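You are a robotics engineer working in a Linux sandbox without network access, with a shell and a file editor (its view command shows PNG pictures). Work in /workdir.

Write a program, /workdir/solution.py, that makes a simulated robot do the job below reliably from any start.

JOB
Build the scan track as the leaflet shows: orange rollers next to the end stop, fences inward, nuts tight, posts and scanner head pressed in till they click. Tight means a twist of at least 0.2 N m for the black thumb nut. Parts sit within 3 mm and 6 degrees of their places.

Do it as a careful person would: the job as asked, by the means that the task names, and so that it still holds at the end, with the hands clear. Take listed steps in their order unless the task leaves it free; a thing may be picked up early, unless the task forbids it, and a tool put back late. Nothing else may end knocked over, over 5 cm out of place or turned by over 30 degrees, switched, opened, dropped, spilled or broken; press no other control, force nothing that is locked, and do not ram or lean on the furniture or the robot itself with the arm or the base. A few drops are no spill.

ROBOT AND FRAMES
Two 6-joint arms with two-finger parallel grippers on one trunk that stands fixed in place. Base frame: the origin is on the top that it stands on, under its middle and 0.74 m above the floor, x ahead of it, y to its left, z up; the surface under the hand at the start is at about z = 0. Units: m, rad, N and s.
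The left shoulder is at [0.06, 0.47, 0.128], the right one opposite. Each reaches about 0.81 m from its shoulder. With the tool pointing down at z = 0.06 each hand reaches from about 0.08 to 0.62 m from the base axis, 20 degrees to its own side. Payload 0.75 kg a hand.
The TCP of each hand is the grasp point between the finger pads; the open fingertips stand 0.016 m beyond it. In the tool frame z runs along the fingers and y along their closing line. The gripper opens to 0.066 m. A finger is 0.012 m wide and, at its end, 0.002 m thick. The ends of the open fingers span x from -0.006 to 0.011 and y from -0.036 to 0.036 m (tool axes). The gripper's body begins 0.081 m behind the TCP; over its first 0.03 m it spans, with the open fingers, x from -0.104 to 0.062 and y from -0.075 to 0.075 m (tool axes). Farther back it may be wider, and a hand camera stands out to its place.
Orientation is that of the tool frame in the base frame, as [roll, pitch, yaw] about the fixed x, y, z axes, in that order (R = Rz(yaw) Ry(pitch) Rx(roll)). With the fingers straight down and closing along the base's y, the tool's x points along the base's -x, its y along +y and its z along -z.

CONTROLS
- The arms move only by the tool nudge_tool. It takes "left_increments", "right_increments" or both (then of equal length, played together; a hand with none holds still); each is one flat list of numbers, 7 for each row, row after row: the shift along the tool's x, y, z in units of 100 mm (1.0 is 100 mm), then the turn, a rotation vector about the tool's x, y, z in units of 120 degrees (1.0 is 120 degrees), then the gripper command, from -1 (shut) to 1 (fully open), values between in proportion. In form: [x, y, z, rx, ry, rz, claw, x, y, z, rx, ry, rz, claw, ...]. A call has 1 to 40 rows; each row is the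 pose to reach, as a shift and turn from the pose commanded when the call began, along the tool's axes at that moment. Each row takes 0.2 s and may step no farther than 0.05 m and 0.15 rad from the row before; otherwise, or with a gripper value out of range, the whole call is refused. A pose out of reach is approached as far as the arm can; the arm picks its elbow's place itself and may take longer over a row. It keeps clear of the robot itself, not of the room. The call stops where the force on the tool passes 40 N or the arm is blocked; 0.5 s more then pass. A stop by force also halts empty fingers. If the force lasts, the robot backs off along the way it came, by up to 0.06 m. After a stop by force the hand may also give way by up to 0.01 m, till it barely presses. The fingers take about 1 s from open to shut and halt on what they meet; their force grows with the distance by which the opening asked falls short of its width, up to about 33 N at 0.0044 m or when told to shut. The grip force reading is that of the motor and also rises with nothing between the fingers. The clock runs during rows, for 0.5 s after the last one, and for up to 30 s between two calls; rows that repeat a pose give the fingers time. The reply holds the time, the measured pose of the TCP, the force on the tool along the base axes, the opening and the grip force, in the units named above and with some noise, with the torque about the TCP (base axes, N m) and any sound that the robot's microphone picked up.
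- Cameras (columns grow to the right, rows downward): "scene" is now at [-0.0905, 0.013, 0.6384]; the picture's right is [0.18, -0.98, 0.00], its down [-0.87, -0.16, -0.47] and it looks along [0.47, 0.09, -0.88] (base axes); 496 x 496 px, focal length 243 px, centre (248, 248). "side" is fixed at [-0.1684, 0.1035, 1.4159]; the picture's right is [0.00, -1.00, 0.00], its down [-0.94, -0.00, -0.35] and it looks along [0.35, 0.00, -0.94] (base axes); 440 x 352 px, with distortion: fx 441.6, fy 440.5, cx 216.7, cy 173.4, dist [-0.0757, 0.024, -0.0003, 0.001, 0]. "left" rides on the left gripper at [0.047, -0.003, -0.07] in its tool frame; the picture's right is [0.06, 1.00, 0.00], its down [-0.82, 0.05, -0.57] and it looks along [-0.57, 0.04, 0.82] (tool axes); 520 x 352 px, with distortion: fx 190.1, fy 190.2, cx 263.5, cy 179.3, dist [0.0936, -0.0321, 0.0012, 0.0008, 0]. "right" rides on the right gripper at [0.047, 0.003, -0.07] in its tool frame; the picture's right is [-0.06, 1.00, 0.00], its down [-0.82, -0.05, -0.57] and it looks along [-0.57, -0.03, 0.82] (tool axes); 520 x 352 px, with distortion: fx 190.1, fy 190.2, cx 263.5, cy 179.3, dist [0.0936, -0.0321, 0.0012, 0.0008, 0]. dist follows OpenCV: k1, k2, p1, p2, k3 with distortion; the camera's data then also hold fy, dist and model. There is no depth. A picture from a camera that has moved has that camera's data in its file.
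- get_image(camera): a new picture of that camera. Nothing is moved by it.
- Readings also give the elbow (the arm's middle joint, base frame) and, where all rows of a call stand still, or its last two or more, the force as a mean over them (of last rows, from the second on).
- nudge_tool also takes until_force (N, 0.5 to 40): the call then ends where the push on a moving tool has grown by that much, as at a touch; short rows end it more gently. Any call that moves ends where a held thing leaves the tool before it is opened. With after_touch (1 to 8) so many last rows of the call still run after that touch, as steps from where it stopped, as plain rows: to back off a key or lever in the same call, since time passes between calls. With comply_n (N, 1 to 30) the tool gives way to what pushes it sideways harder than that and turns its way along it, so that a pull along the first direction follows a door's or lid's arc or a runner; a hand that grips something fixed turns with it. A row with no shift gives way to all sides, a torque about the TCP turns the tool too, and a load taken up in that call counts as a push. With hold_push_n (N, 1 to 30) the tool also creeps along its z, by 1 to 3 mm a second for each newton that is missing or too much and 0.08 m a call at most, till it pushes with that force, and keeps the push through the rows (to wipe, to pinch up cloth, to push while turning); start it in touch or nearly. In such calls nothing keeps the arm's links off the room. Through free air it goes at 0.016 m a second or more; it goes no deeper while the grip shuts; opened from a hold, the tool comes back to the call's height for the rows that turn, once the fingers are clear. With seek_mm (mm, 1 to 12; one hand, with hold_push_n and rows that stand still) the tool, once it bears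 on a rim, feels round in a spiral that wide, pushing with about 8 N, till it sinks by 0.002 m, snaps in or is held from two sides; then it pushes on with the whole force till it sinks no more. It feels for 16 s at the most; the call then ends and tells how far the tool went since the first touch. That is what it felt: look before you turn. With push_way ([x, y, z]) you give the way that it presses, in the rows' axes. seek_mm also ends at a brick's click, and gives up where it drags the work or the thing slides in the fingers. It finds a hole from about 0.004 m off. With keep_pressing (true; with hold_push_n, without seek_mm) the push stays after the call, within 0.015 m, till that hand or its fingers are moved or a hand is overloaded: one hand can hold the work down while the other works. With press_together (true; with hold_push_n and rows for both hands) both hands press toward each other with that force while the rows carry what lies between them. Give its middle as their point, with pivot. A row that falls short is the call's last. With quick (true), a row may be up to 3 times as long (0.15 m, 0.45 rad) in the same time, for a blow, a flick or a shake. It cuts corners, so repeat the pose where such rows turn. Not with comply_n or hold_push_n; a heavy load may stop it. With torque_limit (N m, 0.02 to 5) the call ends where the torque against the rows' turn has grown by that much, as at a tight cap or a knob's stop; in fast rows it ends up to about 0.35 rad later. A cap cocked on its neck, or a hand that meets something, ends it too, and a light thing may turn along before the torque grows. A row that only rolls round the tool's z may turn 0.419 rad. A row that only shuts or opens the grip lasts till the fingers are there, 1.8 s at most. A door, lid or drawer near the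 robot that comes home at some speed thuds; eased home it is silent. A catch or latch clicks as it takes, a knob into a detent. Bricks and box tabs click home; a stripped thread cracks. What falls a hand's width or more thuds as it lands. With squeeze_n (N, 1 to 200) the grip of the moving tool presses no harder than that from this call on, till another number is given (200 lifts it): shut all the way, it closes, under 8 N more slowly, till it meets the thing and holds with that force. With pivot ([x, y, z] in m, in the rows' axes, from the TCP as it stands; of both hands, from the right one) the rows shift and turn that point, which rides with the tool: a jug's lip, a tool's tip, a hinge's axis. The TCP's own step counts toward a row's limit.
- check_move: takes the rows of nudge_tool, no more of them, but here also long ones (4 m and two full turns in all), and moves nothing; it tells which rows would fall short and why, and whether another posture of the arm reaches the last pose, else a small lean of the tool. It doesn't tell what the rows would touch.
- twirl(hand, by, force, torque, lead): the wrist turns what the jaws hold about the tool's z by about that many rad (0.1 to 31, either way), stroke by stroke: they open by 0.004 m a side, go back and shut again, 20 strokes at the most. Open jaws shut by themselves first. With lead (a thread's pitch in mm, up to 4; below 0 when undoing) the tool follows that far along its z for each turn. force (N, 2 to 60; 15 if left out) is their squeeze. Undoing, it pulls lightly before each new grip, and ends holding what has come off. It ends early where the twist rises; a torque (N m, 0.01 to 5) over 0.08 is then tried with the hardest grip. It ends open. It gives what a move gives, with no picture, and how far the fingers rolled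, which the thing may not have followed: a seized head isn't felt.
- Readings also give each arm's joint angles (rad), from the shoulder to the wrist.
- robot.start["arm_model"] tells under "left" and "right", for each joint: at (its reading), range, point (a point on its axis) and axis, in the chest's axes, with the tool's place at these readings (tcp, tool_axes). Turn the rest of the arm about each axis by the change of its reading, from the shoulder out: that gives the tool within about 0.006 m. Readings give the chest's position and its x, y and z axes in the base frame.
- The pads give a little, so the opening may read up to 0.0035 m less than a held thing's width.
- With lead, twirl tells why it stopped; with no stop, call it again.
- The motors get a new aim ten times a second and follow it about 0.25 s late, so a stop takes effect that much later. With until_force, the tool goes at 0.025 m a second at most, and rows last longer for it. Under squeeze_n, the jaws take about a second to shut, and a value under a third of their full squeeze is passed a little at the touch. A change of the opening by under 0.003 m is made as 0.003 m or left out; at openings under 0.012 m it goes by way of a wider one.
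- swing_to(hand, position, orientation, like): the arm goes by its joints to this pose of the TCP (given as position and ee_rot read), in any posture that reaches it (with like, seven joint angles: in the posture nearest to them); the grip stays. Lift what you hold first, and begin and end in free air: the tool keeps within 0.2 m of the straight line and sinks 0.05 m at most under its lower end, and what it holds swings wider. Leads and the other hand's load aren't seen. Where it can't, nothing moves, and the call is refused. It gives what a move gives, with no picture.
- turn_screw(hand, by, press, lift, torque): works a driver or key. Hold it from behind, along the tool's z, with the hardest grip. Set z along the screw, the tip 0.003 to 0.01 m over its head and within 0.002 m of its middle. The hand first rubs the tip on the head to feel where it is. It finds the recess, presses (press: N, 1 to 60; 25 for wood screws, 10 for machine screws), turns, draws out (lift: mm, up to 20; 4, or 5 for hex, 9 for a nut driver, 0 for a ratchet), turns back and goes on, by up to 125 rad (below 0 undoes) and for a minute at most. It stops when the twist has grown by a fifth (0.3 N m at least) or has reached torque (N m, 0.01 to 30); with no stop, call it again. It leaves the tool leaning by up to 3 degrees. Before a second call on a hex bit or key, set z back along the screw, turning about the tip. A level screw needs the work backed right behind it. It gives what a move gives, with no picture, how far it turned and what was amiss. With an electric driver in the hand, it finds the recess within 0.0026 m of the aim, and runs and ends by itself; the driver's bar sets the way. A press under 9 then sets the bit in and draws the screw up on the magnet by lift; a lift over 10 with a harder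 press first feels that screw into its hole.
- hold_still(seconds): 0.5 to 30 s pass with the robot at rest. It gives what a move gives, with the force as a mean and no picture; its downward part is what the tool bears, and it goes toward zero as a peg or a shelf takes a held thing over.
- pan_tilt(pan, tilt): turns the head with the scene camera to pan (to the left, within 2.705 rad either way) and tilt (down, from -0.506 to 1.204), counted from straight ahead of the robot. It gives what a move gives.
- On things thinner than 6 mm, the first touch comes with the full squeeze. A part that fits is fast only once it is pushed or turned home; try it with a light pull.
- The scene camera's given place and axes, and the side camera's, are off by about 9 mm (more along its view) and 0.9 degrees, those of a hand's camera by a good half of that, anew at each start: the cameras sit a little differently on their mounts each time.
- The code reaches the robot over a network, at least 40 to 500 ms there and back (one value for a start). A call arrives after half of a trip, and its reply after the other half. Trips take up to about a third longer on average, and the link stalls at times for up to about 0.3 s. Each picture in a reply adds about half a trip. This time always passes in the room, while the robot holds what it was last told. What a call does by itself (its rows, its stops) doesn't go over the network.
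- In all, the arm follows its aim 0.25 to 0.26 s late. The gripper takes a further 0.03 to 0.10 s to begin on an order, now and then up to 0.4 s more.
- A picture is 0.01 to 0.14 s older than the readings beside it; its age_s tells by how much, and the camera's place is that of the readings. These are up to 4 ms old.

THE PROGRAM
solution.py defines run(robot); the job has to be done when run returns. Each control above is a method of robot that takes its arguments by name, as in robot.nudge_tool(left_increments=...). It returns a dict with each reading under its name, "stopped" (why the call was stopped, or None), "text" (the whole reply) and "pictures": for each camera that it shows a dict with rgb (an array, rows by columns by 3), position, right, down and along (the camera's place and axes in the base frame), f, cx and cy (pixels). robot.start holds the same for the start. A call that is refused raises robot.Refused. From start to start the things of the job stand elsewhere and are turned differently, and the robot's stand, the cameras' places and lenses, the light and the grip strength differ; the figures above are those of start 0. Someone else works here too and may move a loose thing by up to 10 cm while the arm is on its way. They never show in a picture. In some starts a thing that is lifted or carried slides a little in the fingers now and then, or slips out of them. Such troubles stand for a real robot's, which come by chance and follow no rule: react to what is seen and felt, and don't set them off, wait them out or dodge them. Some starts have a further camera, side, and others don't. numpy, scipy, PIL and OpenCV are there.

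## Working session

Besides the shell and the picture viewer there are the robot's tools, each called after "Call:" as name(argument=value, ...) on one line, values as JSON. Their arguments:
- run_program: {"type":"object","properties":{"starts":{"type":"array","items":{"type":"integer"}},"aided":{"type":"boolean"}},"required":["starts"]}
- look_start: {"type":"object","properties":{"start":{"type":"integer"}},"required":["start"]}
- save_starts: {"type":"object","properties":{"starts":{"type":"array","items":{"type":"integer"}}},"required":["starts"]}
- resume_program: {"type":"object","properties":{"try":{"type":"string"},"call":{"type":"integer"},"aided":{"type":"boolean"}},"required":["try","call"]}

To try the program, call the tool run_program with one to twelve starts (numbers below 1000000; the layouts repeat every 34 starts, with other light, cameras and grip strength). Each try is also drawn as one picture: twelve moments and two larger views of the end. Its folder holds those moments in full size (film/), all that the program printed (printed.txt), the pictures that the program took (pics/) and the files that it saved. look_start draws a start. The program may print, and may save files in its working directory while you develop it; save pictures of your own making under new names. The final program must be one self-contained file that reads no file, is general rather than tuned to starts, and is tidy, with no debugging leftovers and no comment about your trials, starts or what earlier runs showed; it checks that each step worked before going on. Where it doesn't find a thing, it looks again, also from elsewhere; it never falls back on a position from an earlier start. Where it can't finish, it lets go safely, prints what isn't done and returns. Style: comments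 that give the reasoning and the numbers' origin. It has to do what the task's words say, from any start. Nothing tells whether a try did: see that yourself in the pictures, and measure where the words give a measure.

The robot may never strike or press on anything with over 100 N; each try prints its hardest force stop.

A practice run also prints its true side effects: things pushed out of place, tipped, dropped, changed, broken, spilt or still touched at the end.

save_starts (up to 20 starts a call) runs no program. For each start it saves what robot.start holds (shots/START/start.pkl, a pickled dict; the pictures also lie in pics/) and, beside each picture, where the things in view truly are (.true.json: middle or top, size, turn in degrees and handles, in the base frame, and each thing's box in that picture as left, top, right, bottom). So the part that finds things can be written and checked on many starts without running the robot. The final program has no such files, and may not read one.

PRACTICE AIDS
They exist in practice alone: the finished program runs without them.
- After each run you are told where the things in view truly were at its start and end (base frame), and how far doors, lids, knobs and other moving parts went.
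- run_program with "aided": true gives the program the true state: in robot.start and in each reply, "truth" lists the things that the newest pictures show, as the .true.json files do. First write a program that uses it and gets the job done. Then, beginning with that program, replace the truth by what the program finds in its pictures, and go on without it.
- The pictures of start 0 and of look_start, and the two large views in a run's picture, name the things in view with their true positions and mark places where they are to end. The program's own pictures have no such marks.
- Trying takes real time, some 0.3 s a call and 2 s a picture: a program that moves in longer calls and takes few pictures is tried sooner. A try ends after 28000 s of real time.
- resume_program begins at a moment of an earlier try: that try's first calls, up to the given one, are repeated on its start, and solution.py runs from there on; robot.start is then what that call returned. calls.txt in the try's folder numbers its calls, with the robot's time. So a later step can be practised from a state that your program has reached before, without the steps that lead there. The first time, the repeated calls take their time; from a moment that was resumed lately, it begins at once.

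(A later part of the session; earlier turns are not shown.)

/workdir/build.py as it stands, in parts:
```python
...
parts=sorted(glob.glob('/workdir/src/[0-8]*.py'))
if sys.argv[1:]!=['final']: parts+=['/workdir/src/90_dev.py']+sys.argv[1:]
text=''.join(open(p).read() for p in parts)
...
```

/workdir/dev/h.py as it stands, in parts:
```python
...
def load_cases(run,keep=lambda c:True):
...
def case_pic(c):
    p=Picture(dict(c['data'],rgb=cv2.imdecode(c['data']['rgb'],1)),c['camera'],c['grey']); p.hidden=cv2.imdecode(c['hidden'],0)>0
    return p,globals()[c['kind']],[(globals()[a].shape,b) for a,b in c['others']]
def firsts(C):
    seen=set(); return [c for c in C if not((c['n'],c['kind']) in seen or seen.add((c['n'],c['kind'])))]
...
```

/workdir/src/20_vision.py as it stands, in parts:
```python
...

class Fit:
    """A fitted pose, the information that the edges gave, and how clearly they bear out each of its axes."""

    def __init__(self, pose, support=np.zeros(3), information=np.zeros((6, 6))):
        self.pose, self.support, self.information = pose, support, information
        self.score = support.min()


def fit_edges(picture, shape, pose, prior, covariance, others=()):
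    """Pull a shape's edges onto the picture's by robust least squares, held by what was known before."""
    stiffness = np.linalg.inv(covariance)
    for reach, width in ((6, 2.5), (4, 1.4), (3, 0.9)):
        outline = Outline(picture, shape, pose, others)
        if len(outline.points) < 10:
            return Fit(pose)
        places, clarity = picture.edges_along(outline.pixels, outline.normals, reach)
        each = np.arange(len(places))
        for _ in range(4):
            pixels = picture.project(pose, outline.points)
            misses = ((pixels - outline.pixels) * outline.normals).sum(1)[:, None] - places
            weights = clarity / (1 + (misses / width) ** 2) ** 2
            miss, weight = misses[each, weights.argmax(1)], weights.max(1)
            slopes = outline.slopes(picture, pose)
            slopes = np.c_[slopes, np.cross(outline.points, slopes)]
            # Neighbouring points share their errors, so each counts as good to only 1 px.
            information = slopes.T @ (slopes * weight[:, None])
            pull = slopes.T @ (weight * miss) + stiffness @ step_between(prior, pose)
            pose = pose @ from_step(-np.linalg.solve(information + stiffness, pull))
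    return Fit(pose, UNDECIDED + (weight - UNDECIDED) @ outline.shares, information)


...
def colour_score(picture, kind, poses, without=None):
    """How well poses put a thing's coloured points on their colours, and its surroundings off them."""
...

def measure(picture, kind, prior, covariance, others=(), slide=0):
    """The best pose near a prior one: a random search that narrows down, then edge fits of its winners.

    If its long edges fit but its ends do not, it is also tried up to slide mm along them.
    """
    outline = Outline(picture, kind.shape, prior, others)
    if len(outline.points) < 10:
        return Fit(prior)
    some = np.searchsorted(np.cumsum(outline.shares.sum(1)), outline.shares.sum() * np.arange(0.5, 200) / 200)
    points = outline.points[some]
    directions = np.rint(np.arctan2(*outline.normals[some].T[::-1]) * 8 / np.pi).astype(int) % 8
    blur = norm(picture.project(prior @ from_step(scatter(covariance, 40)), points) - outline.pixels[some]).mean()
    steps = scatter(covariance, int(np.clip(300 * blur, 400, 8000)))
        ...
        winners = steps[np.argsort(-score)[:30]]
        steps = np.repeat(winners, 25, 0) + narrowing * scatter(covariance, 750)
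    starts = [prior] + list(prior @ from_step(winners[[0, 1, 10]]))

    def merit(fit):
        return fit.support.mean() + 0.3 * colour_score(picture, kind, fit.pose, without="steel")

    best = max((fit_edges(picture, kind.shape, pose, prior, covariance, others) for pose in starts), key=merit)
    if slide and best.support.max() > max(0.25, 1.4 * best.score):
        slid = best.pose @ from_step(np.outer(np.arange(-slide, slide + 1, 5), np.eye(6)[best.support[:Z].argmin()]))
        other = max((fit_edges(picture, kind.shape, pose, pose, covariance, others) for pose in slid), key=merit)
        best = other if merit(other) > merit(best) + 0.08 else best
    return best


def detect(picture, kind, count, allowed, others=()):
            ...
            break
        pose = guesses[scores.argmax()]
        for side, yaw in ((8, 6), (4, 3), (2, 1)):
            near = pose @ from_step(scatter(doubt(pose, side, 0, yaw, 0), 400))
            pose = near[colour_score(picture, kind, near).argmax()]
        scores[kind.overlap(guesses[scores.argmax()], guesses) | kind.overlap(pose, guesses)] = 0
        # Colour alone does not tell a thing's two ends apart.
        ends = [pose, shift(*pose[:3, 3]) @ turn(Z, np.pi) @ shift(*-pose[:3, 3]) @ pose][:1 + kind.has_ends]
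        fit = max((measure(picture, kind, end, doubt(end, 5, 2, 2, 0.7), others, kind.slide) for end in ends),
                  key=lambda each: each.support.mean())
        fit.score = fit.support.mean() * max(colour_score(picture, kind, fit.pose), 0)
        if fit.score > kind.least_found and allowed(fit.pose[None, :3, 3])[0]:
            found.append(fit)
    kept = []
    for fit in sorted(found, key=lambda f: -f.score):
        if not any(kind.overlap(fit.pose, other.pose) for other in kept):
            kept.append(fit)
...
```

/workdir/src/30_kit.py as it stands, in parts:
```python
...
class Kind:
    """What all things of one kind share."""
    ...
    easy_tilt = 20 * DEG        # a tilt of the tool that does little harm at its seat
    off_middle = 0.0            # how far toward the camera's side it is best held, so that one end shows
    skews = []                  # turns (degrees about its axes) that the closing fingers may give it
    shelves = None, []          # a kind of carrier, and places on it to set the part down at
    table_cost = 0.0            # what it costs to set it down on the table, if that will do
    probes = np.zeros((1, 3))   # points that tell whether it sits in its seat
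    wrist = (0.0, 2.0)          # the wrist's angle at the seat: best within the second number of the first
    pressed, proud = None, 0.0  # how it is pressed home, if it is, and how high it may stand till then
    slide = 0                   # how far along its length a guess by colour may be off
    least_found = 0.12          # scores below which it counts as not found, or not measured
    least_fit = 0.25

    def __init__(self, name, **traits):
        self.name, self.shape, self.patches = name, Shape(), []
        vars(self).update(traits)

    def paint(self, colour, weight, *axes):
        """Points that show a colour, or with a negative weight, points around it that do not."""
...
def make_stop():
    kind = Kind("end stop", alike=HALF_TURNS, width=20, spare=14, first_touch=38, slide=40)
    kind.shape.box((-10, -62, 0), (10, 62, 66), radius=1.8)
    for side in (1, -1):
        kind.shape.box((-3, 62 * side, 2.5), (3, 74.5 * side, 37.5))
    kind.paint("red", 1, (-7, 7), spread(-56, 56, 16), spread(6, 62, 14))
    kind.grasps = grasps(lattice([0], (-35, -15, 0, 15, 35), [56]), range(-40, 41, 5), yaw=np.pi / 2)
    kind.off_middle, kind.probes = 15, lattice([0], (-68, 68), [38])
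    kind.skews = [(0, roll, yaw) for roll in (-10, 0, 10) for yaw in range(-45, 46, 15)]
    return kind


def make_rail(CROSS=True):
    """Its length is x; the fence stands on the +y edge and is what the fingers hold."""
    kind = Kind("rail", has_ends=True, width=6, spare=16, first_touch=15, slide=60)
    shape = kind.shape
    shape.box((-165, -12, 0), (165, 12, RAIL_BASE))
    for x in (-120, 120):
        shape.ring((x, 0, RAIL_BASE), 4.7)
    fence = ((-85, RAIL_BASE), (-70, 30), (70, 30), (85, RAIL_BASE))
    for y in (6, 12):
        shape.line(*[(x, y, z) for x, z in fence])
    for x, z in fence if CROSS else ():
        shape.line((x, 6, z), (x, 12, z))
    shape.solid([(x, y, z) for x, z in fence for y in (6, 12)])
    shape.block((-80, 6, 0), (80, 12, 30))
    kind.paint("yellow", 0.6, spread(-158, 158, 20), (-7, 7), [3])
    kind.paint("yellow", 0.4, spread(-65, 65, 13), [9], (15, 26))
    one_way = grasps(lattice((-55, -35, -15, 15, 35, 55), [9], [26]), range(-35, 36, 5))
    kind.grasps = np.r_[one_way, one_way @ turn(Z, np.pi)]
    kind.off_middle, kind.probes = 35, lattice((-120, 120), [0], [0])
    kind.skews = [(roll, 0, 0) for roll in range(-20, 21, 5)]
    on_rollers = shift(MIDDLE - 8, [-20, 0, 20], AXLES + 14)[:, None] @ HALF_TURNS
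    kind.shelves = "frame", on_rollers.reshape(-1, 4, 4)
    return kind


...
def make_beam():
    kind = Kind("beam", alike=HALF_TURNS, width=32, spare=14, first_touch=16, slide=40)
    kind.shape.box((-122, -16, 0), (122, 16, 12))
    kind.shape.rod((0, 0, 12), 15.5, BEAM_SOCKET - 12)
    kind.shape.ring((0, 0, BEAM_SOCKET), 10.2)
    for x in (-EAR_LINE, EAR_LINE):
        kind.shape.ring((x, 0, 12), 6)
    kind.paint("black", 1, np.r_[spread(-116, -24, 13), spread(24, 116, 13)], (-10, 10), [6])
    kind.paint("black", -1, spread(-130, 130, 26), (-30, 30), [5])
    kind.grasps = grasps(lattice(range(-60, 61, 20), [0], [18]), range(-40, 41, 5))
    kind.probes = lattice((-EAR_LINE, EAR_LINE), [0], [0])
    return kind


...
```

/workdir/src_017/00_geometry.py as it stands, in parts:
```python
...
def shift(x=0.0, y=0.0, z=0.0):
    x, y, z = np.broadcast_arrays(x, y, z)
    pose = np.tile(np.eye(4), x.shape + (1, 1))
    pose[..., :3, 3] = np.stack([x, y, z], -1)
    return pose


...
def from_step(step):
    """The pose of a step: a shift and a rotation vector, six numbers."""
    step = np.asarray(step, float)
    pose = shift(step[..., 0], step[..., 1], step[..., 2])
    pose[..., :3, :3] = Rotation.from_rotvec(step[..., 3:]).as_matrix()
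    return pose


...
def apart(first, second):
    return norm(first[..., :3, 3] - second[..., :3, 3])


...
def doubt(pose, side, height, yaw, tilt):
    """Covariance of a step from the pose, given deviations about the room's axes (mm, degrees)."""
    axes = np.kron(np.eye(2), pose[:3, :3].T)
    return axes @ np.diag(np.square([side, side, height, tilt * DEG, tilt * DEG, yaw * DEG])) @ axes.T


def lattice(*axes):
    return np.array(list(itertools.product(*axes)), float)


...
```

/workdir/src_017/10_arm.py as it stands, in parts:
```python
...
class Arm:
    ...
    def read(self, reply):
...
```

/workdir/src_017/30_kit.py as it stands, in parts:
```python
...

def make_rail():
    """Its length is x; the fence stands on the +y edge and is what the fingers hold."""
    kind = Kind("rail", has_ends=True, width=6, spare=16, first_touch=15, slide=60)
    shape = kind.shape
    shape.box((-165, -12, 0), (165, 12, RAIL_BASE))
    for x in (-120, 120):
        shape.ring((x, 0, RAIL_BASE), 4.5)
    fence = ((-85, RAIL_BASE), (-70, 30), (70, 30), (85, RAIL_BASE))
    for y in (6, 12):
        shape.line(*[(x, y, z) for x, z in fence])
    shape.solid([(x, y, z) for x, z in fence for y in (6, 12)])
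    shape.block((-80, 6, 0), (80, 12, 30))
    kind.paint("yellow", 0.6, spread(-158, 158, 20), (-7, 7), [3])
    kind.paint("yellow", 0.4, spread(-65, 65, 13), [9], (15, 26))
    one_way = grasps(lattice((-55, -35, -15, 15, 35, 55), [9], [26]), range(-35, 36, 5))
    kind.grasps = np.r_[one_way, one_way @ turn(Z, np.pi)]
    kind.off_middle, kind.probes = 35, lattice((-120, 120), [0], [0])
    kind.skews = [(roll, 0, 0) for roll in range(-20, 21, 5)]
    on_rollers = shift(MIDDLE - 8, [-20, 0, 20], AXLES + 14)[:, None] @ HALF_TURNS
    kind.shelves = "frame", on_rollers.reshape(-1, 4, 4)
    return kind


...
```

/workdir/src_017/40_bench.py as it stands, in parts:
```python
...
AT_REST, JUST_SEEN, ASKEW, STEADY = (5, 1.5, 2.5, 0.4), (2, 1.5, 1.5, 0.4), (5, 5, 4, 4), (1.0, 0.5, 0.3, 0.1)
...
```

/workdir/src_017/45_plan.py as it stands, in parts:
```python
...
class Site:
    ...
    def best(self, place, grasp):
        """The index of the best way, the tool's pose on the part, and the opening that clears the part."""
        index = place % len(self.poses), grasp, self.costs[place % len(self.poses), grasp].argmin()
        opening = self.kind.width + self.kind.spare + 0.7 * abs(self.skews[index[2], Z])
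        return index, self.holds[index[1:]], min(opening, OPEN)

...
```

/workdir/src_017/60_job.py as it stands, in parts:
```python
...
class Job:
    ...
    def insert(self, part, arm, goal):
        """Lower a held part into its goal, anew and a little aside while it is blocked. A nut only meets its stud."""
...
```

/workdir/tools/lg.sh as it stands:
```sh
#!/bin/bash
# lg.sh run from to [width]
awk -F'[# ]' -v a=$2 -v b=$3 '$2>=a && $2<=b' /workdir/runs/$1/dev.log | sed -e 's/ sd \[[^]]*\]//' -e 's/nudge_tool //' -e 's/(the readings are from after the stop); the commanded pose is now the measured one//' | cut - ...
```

```bash
cd /workdir && python3 - <<'E'
p='src/30_kit.py'; s=open(p).read()
def rep(a,b):
    global s
    assert a in s,a
    s=s.replace(a,b)
rep("for x, z in fence if CROSS else ():","for x, z in fence:")
rep("def make_rail(CROSS=True):","def make_rail():")
rep("    slide = 0                   # how far along its length a guess by colour may be off\n","    slides = ()                 # shifts along its length, which its long edges do not tell\n")
rep("first_touch=38, slide=40)","first_touch=38, slides=lattice([0], range(-60, 61, 5), [0]))")
rep("first_touch=15, slide=60)","first_touch=15, least_fit=0.2, slides=lattice(range(-100, 101, 5), [0], [0]))")
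rep("spare=14, first_touch=16, slide=40)","spare=14, first_touch=16, slides=lattice(range(-80, 81, 5), [0], [0]))")
open(p,'w').write(s)
p='src/20_vision.py'; s=open(p).read()
rep('''class Fit:
    """A fitted pose, the information that the edges gave, and how clearly they bear out each of its axes."""

    def __init__(self, pose, support=np.zeros(3), information=np.zeros((6, 6))):
        self.pose, self.support, self.information = pose, support, information
        self.score = support.min()
''','''class Fit:
    """A fitted pose, the information that its edge points gave, and how clearly they bear out each of its axes."""

    def __init__(self, pose, support=np.zeros(3), information=np.zeros((6, 6)), points=0):
        self.pose, self.support, self.information, self.points = pose, support, information, points
        self.score = support[:Z].min()      # a height is known from what a thing rests on, and often hard to see
''')
rep("outline.shares, information)","outline.shares, information, len(places))")
rep('''def measure(picture, kind, prior, covariance, others=(), slide=0):
    """The best pose near a prior one: a random search that narrows down, then edge fits of its winners.

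    If its long edges fit but its ends do not, it is also tried up to slide mm along them.
    """''','''def measure(picture, kind, prior, covariance, others=(), slides=()):
    """The best pose near a prior one: a random search that narrows down, then edge fits of its winners.

    If only some of its edges fit there, it is also tried shifted by each of the slides.
    """''')
rep('''    if slide and best.support.max() > max(0.25, 1.4 * best.score):
        slid = best.pose @ from_step(np.outer(np.arange(-slide, slide + 1, 5), np.eye(6)[best.support[:Z].argmin()]))
''','''    if len(slides) and best.support.max() > 0.25 and best.support.min() < 0.4:
        slid = best.pose @ shift(*slides.T)
''')
rep("others, kind.slide) for end","others, kind.slides) for end")
open(p,'w').write(s)
p='src/90_dev.py'; s=open(p).read()
s=s.replace("others=(), slide=0)","others=(), slide=())")
open(p,'w').write(s)
E
cat > dev/t_thr.py <<'E'
import sys; sys.path.insert(0,'dev')
from h import *
import collections
runs=[r.split('/')[-1] for r in sorted(glob.glob('runs/'+os.environ.get('R','017_*')))]
kinds=sys.argv[1:]; rng=np.random.default_rng(0); S=collections.defaultdict(list)
BAD={'017_start1':range(1350,1380),'017_start31':range(790,9999),'017_start53':range(360,9999)}
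for run in runs:
    C=firsts(load_cases(run,lambda c:c['kind'] in kinds and c['by']=='see_lying' and c['n'] not in BAD.get(run,()) and not(run=='017_start1' and c['n']>1424)))
    if len(C)>8 and 'POST' not in kinds: C=[C[i] for i in rng.choice(len(C),8*len(kinds) if len(C)>8*len(kinds) else len(C),replace=False)]
    for c in C:
        p,k,oth=case_pic(c)
        f=measure(p,k,c['prior'],c['covariance'],oth); col=colour_score(p,k,f.pose,without='steel')
        S[c['kind'],'right'].append((f.score,f.support.mean(),col,f.points))
        if f.score<0.33: print(run,c['n'],c['kind'],f.support,f.points)
        a=rng.uniform(0,6.3); d=rng.uniform(45,70); pr=shift(d*np.cos(a),d*np.sin(a))@c['prior']
        for nm,dd in(('near',AT_REST),('wide',ASKEW)):
            g=measure(p,k,pr,doubt(pr,*dd),oth)
            if apart(g.pose,f.pose)>8: S[c['kind'],nm].append((g.score,g.support.mean(),colour_score(p,k,g.pose,without='steel'),g.points))
for k,v in sorted(S.items()):
    v=np.array(v,float); q=(0,5,50) if k[1]=='right' else (50,90,100)
    print('%-7s %-5s n%3d'%(*k,len(v)),'score',np.percentile(v[:,0],q),'mean',np.percentile(v[:,1],q),'col',np.percentile(v[:,2],q))
E
(python3 dev/t_thr.py POST HEAD BEAM > /tmp/a.txt 2>&1 & python3 dev/t_thr.py STEEL ORANGE STOP RAIL NUT > /tmp/b.txt 2>&1 ; wait); cat /tmp/a.txt /tmp/b.txt
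```

```text
017_start26 720 POST [0.43 0.33 0.32] 130
017_start26 722 POST [0.45 0.33 0.33] 147
017_start26 882 BEAM [0.3  0.5  0.54] 212
017_start9 730 POST [0.39 0.3  0.34] 58
017_start9 732 POST [0.42 0.33 0.38] 84
BEAM    near  n 39 score [0.07 0.18 0.21] mean [0.17 0.25 0.3 ] col [-0.02  0.29  0.58]
BEAM    right n 39 score [0.3  0.38 0.54] mean [0.45 0.49 0.6 ] col [0.06 0.16 0.5 ]
BEAM    wide  n 39 score [0.08 0.2  0.28] mean [0.18 0.29 0.35] col [-0.02  0.28  0.51]
HEAD    near  n 30 score [0.13 0.18 0.28] mean [0.16 0.21 0.27] col [0.15 0.3  0.49]
HEAD    right n 30 score [0.43 0.44 0.57] mean [0.45 0.46 0.61] col [0.54 0.66 0.92]
HEAD    wide  n 30 score [0.13 0.23 0.33] mean [0.19 0.26 0.38] col [0.21 0.31 0.86]
POST    near  n 66 score [0.12 0.22 0.32] mean [0.16 0.25 0.39] col [0. 0. 0.]
POST    right n 66 score [0.3  0.33 0.49] mean [0.34 0.37 0.47] col [0. 0. 0.]
POST    wide  n 66 score [0.15 0.24 0.4 ] mean [0.2  0.31 0.41] col [0. 0. 0.]
017_start10 284 RAIL [0.08 0.58 0.17] 440
017_start10 225 STOP [0.65 0.27 0.61] 135
017_start10 282 RAIL [0.17 0.62 0.33] 327
017_start26 221 STOP [0.62 0.32 0.54] 168
017_start3 306 NUT [0.01 0.02 0.08] 111
017_start53 224 STOP [0.17 0.37 0.28] 183
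NUT     near  n122 score [0.04 0.2  0.66] mean [0.09 0.24 0.68] col [0.   0.35 0.99]
NUT     right n122 score [0.01 0.45 0.56] mean [0.04 0.46 0.58] col [-0.    0.61  0.96]
NUT     wide  n122 score [0.04 0.2  0.66] mean [0.09 0.24 0.68] col [0.01 0.41 0.99]
ORANGE  near  n 43 score [0.11 0.3  0.74] mean [0.23 0.44 0.73] col [0.12 0.8  1.  ]
ORANGE  right n 43 score [0.43 0.46 0.66] mean [0.54 0.55 0.64] col [0.91 0.98 1.  ]
ORANGE  wide  n 43 score [0.16 0.33 0.73] mean [0.25 0.46 0.73] col [0.12 0.79 1.  ]
RAIL    near  n 34 score [0.12 0.22 0.45] mean [0.17 0.4  0.44] col [0.19 0.88 0.95]
RAIL    right n 34 score [0.08 0.28 0.54] mean [0.28 0.42 0.6 ] col [0.69 0.9  0.92]
RAIL    wide  n 34 score [0.13 0.18 0.45] mean [0.19 0.38 0.45] col [0.31 0.9  0.98]
STEEL   near  n 94 score [0.16 0.33 0.73] mean [0.27 0.49 0.7 ] col [-0.06  0.    0.  ]
STEEL   right n 94 score [0.35 0.43 0.54] mean [0.48 0.49 0.6 ] col [0. 0. 0.]
STEEL   wide  n 94 score [0.16 0.34 0.75] mean [0.28 0.49 0.73] col [-0.06  0.    0.  ]
STOP    near  n 20 score [0.09 0.19 0.2 ] mean [0.19 0.29 0.33] col [0.4  0.8  0.88]
STOP    right n 20 score [0.17 0.26 0.53] mean [0.27 0.44 0.56] col [0.87 0.97 1.  ]
STOP    wide  n 20 score [0.09 0.18 0.24] mean [0.21 0.3  0.35] col [0.37 0.88 0.96]
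```

```bash
cd /workdir
grep -n "slide" src/*.py | cut -c1-170; diff -rq src src_017; tools/lg.sh 017_start10 280 290 170; tools/lg.sh 017_start53 220 232 170
```

```text
src/20_vision.py:280:def measure(picture, kind, prior, covariance, others=(), slides=()):
src/20_vision.py:283:    If only some of its edges fit there, it is also tried shifted by each of the slides.
src/20_vision.py:307:    if len(slides) and best.support.max() > 0.25 and best.support.min() < 0.4:
src/20_vision.py:308:        slid = best.pose @ shift(*slides.T)
src/20_vision.py:344:        fit = max((measure(picture, kind, end, doubt(end, 5, 2, 2, 0.7), others, kind.slides) for end in ends),
src/30_kit.py:33:    slides = ()                 # shifts along its length, which its long edges do not tell
src/30_kit.py:121:    kind = Kind("end stop", alike=HALF_TURNS, width=20, spare=14, first_touch=38, slides=lattice([0], range(-60, 61, 5), [0]))
src/30_kit.py:134:    kind = Kind("rail", has_ends=True, width=6, spare=16, first_touch=15, least_fit=0.2, slides=lattice(range(-100, 101, 5), [0], [0]))
src/30_kit.py:180:    # The smooth post slides through the fingers at about 20 N. Shut on the pin, they bear on its shoulder.
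src/30_kit.py:186:    kind = Kind("beam", alike=HALF_TURNS, width=32, spare=14, first_touch=16, slides=lattice(range(-80, 81, 5), [0], [0]))
src/40_bench.py:40:# The hand as balls (x, y, z, radius), from its stated size and from pictures: the fingers' slide,
src/50_survey.py:168:            fit = measure(picture, part.kind, place.pose, doubt(place.pose, *ASKEW), bench.others(), part.kind.slide)
src/60_job.py:37:    def see(self, picture, part, *covariances, slide=0):
src/60_job.py:41:            fit = measure(picture, part.kind, part.pose, covariance, self.bench.others(part), slide)
src/60_job.py:67:        seen = self.see(picture, part, doubt(part.pose, *part.doubt), doubt(part.pose, *ASKEW), slide=2 * part.kind.slide)
src/60_job.py:75:        """Measure a part in the fingers, which fix it well only along their closing line: it may slide and swivel."""
src/60_job.py:83:        return self.see(picture, part, *[axes @ np.diag(each ** 2) @ axes.T for each in deviations], slide=part.kind.slide // 2)
src/90_dev.py:71:def measure(picture, kind, prior, covariance, others=(), slide=()):
src/90_dev.py:72:    fit = _measure(picture, kind, prior, covariance, others, slide)
src/90_dev.py:77:                             prior=prior, covariance=covariance, others=[(names[id(a)], b) for a, b in others], slide=slide, pose=fit.pose, support=fit.s
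Files src/20_vision.py and src_017/20_vision.py differ
Files src/30_kit.py and src_017/30_kit.py differ
Files src/90_dev.py and src_017/90_dev.py differ
#280   fit frame (299.4 138.2 5.5|yaw -90.5 tilt 0.2) moved [-0.4 -1.1 0.8|0.0 0.0 0.0] score 0.51 [0.51 0.56 0.6 ] col 0.13
#280   fit rail (224.2 154.1 47.1|yaw -90.5 tilt 0.1) moved [-0.3 0.5 1.3|0.1 -0.1 -0.1] score 0.63 [0.63 0.73 0.69] col 0.90
#280   misfit 0.7 1.5
#280 RESULT rail [-0.3 0.5 1.3|0.1 -0.1 -0.1]
#280 CHECKPOINT rail real 455 s
#280 PLAN rail left cost 2.9 final True (524.0 187.3 25.2|yaw 90.3 tilt 172.9) (366.4 117.7 71.3|yaw -90.4 tilt 175.0)
#282   fit rail (497.2 96.6 1.1|yaw -90.5 tilt 0.1) moved [55.7 -17.9 1.8|0.0 0.1 -0.3] score 0.65 [0.7  0.69 0.65] col 0.98
#282 PLAN rail left cost 1.3 final True (506.5 131.5 27.1|yaw 89.5 tilt 179.9) (366.4 117.7 71.3|yaw -90.5 tilt 179.8)
#284   fit rail (484.6 64.5 0.4|yaw -91.5 tilt 1.1) moved [32.2 -12.3 -0.7|-1.2 0.0 -1.0] score 0.60 [0.6  0.62 0.62] col 0.95
#284 PLAN rail left cost 1.9 final True (495.0 99.3 26.2|yaw 88.6 tilt 174.9) (366.4 117.7 71.3|yaw -90.5 tilt 175.0)
#286   fit rail (485.0 63.2 0.4|yaw -91.4 tilt 0.5) moved [1.3 0.4 0.0|0.6 0.1 0.1] score 0.64 [0.64 0.67 0.69] col 0.93
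#288   fit rail (484.8 63.4 0.4|yaw -91.5 tilt 0.2) moved [-0.2 -0.2 -0.0|0.2 -0.0 -0.0] score 0.67 [0.68 0.67 0.73] col 0.90
#289   pick 24 [ 0.28 -0.64  1.32] [ 3.5 -2.5  0.9]
#221   fit frame (197.6 222.6 5.0|yaw 13.6 tilt 0.2) moved [-0.2 -0.3 -0.2|0.0 0.0 -0.0] score 0.44 [0.44 0.53 0.58] col 0.23
#221   fit orange roller (322.5 253.6 39.3|yaw 103.6 tilt 0.6) moved [0.9 0.3 1.1|-0.0 -0.5 0.0] score 0.45 [0.62 0.54 0.45] col 0.99
#221   misfit 0.9 1.7
#221 RESULT orange roller [0.9 0.3 1.1|-0.0 -0.5 0.0]
#221 CHECKPOINT end stop real 357 s
#221 PLAN end stop right cost 13.1 final False (561.1 -126.3 55.7|yaw 133.6 tilt 168.8) (165.0 50.0 56.0|yaw -0.0 tilt 175.0)
#224   fit end stop (563.3 -125.7 -0.1|yaw 31.5 tilt 0.0) moved [1.3 13.8 0.2|0.0 0.0 -13.0] score 0.55 [0.55 0.66 0.6 ] col 1.00
#224 PLAN end stop right cost 13.5 final False (570.6 -138.9 55.9|yaw -58.5 tilt 170.0) (165.0 50.0 56.0|yaw -0.0 tilt 180.0)
#226   fit end stop (562.9 -125.1 -0.2|yaw 31.6 tilt 0.2) moved [-0.1 0.8 -0.2|-0.1 -0.2 0.1] score 0.56 [0.56 0.61 0.58] col 1.00
#228   fit end stop (562.8 -125.6 -0.7|yaw 31.5 tilt 0.2) moved [-0.3 -0.4 -0.4|-0.1 0.0 -0.1] score 0.55 [0.55 0.55 0.6 ] col 1.00
#229   pick 24 [-0.1  -0.88  0.18] [0.4 0.1 2.6]
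#230   pick 10 [-0.64  0.98 -2.1 ] [-0.3 -0.6  0.3]
#231   pick 0 [ 0.3  -1.17 -1.53] [ 0.3 -1.3  0.7]
#232   closed 20.5 25.7 [1.4 0.5 1.8|0.3 0.1 0.1] [1.09 1.42 3.54]
```

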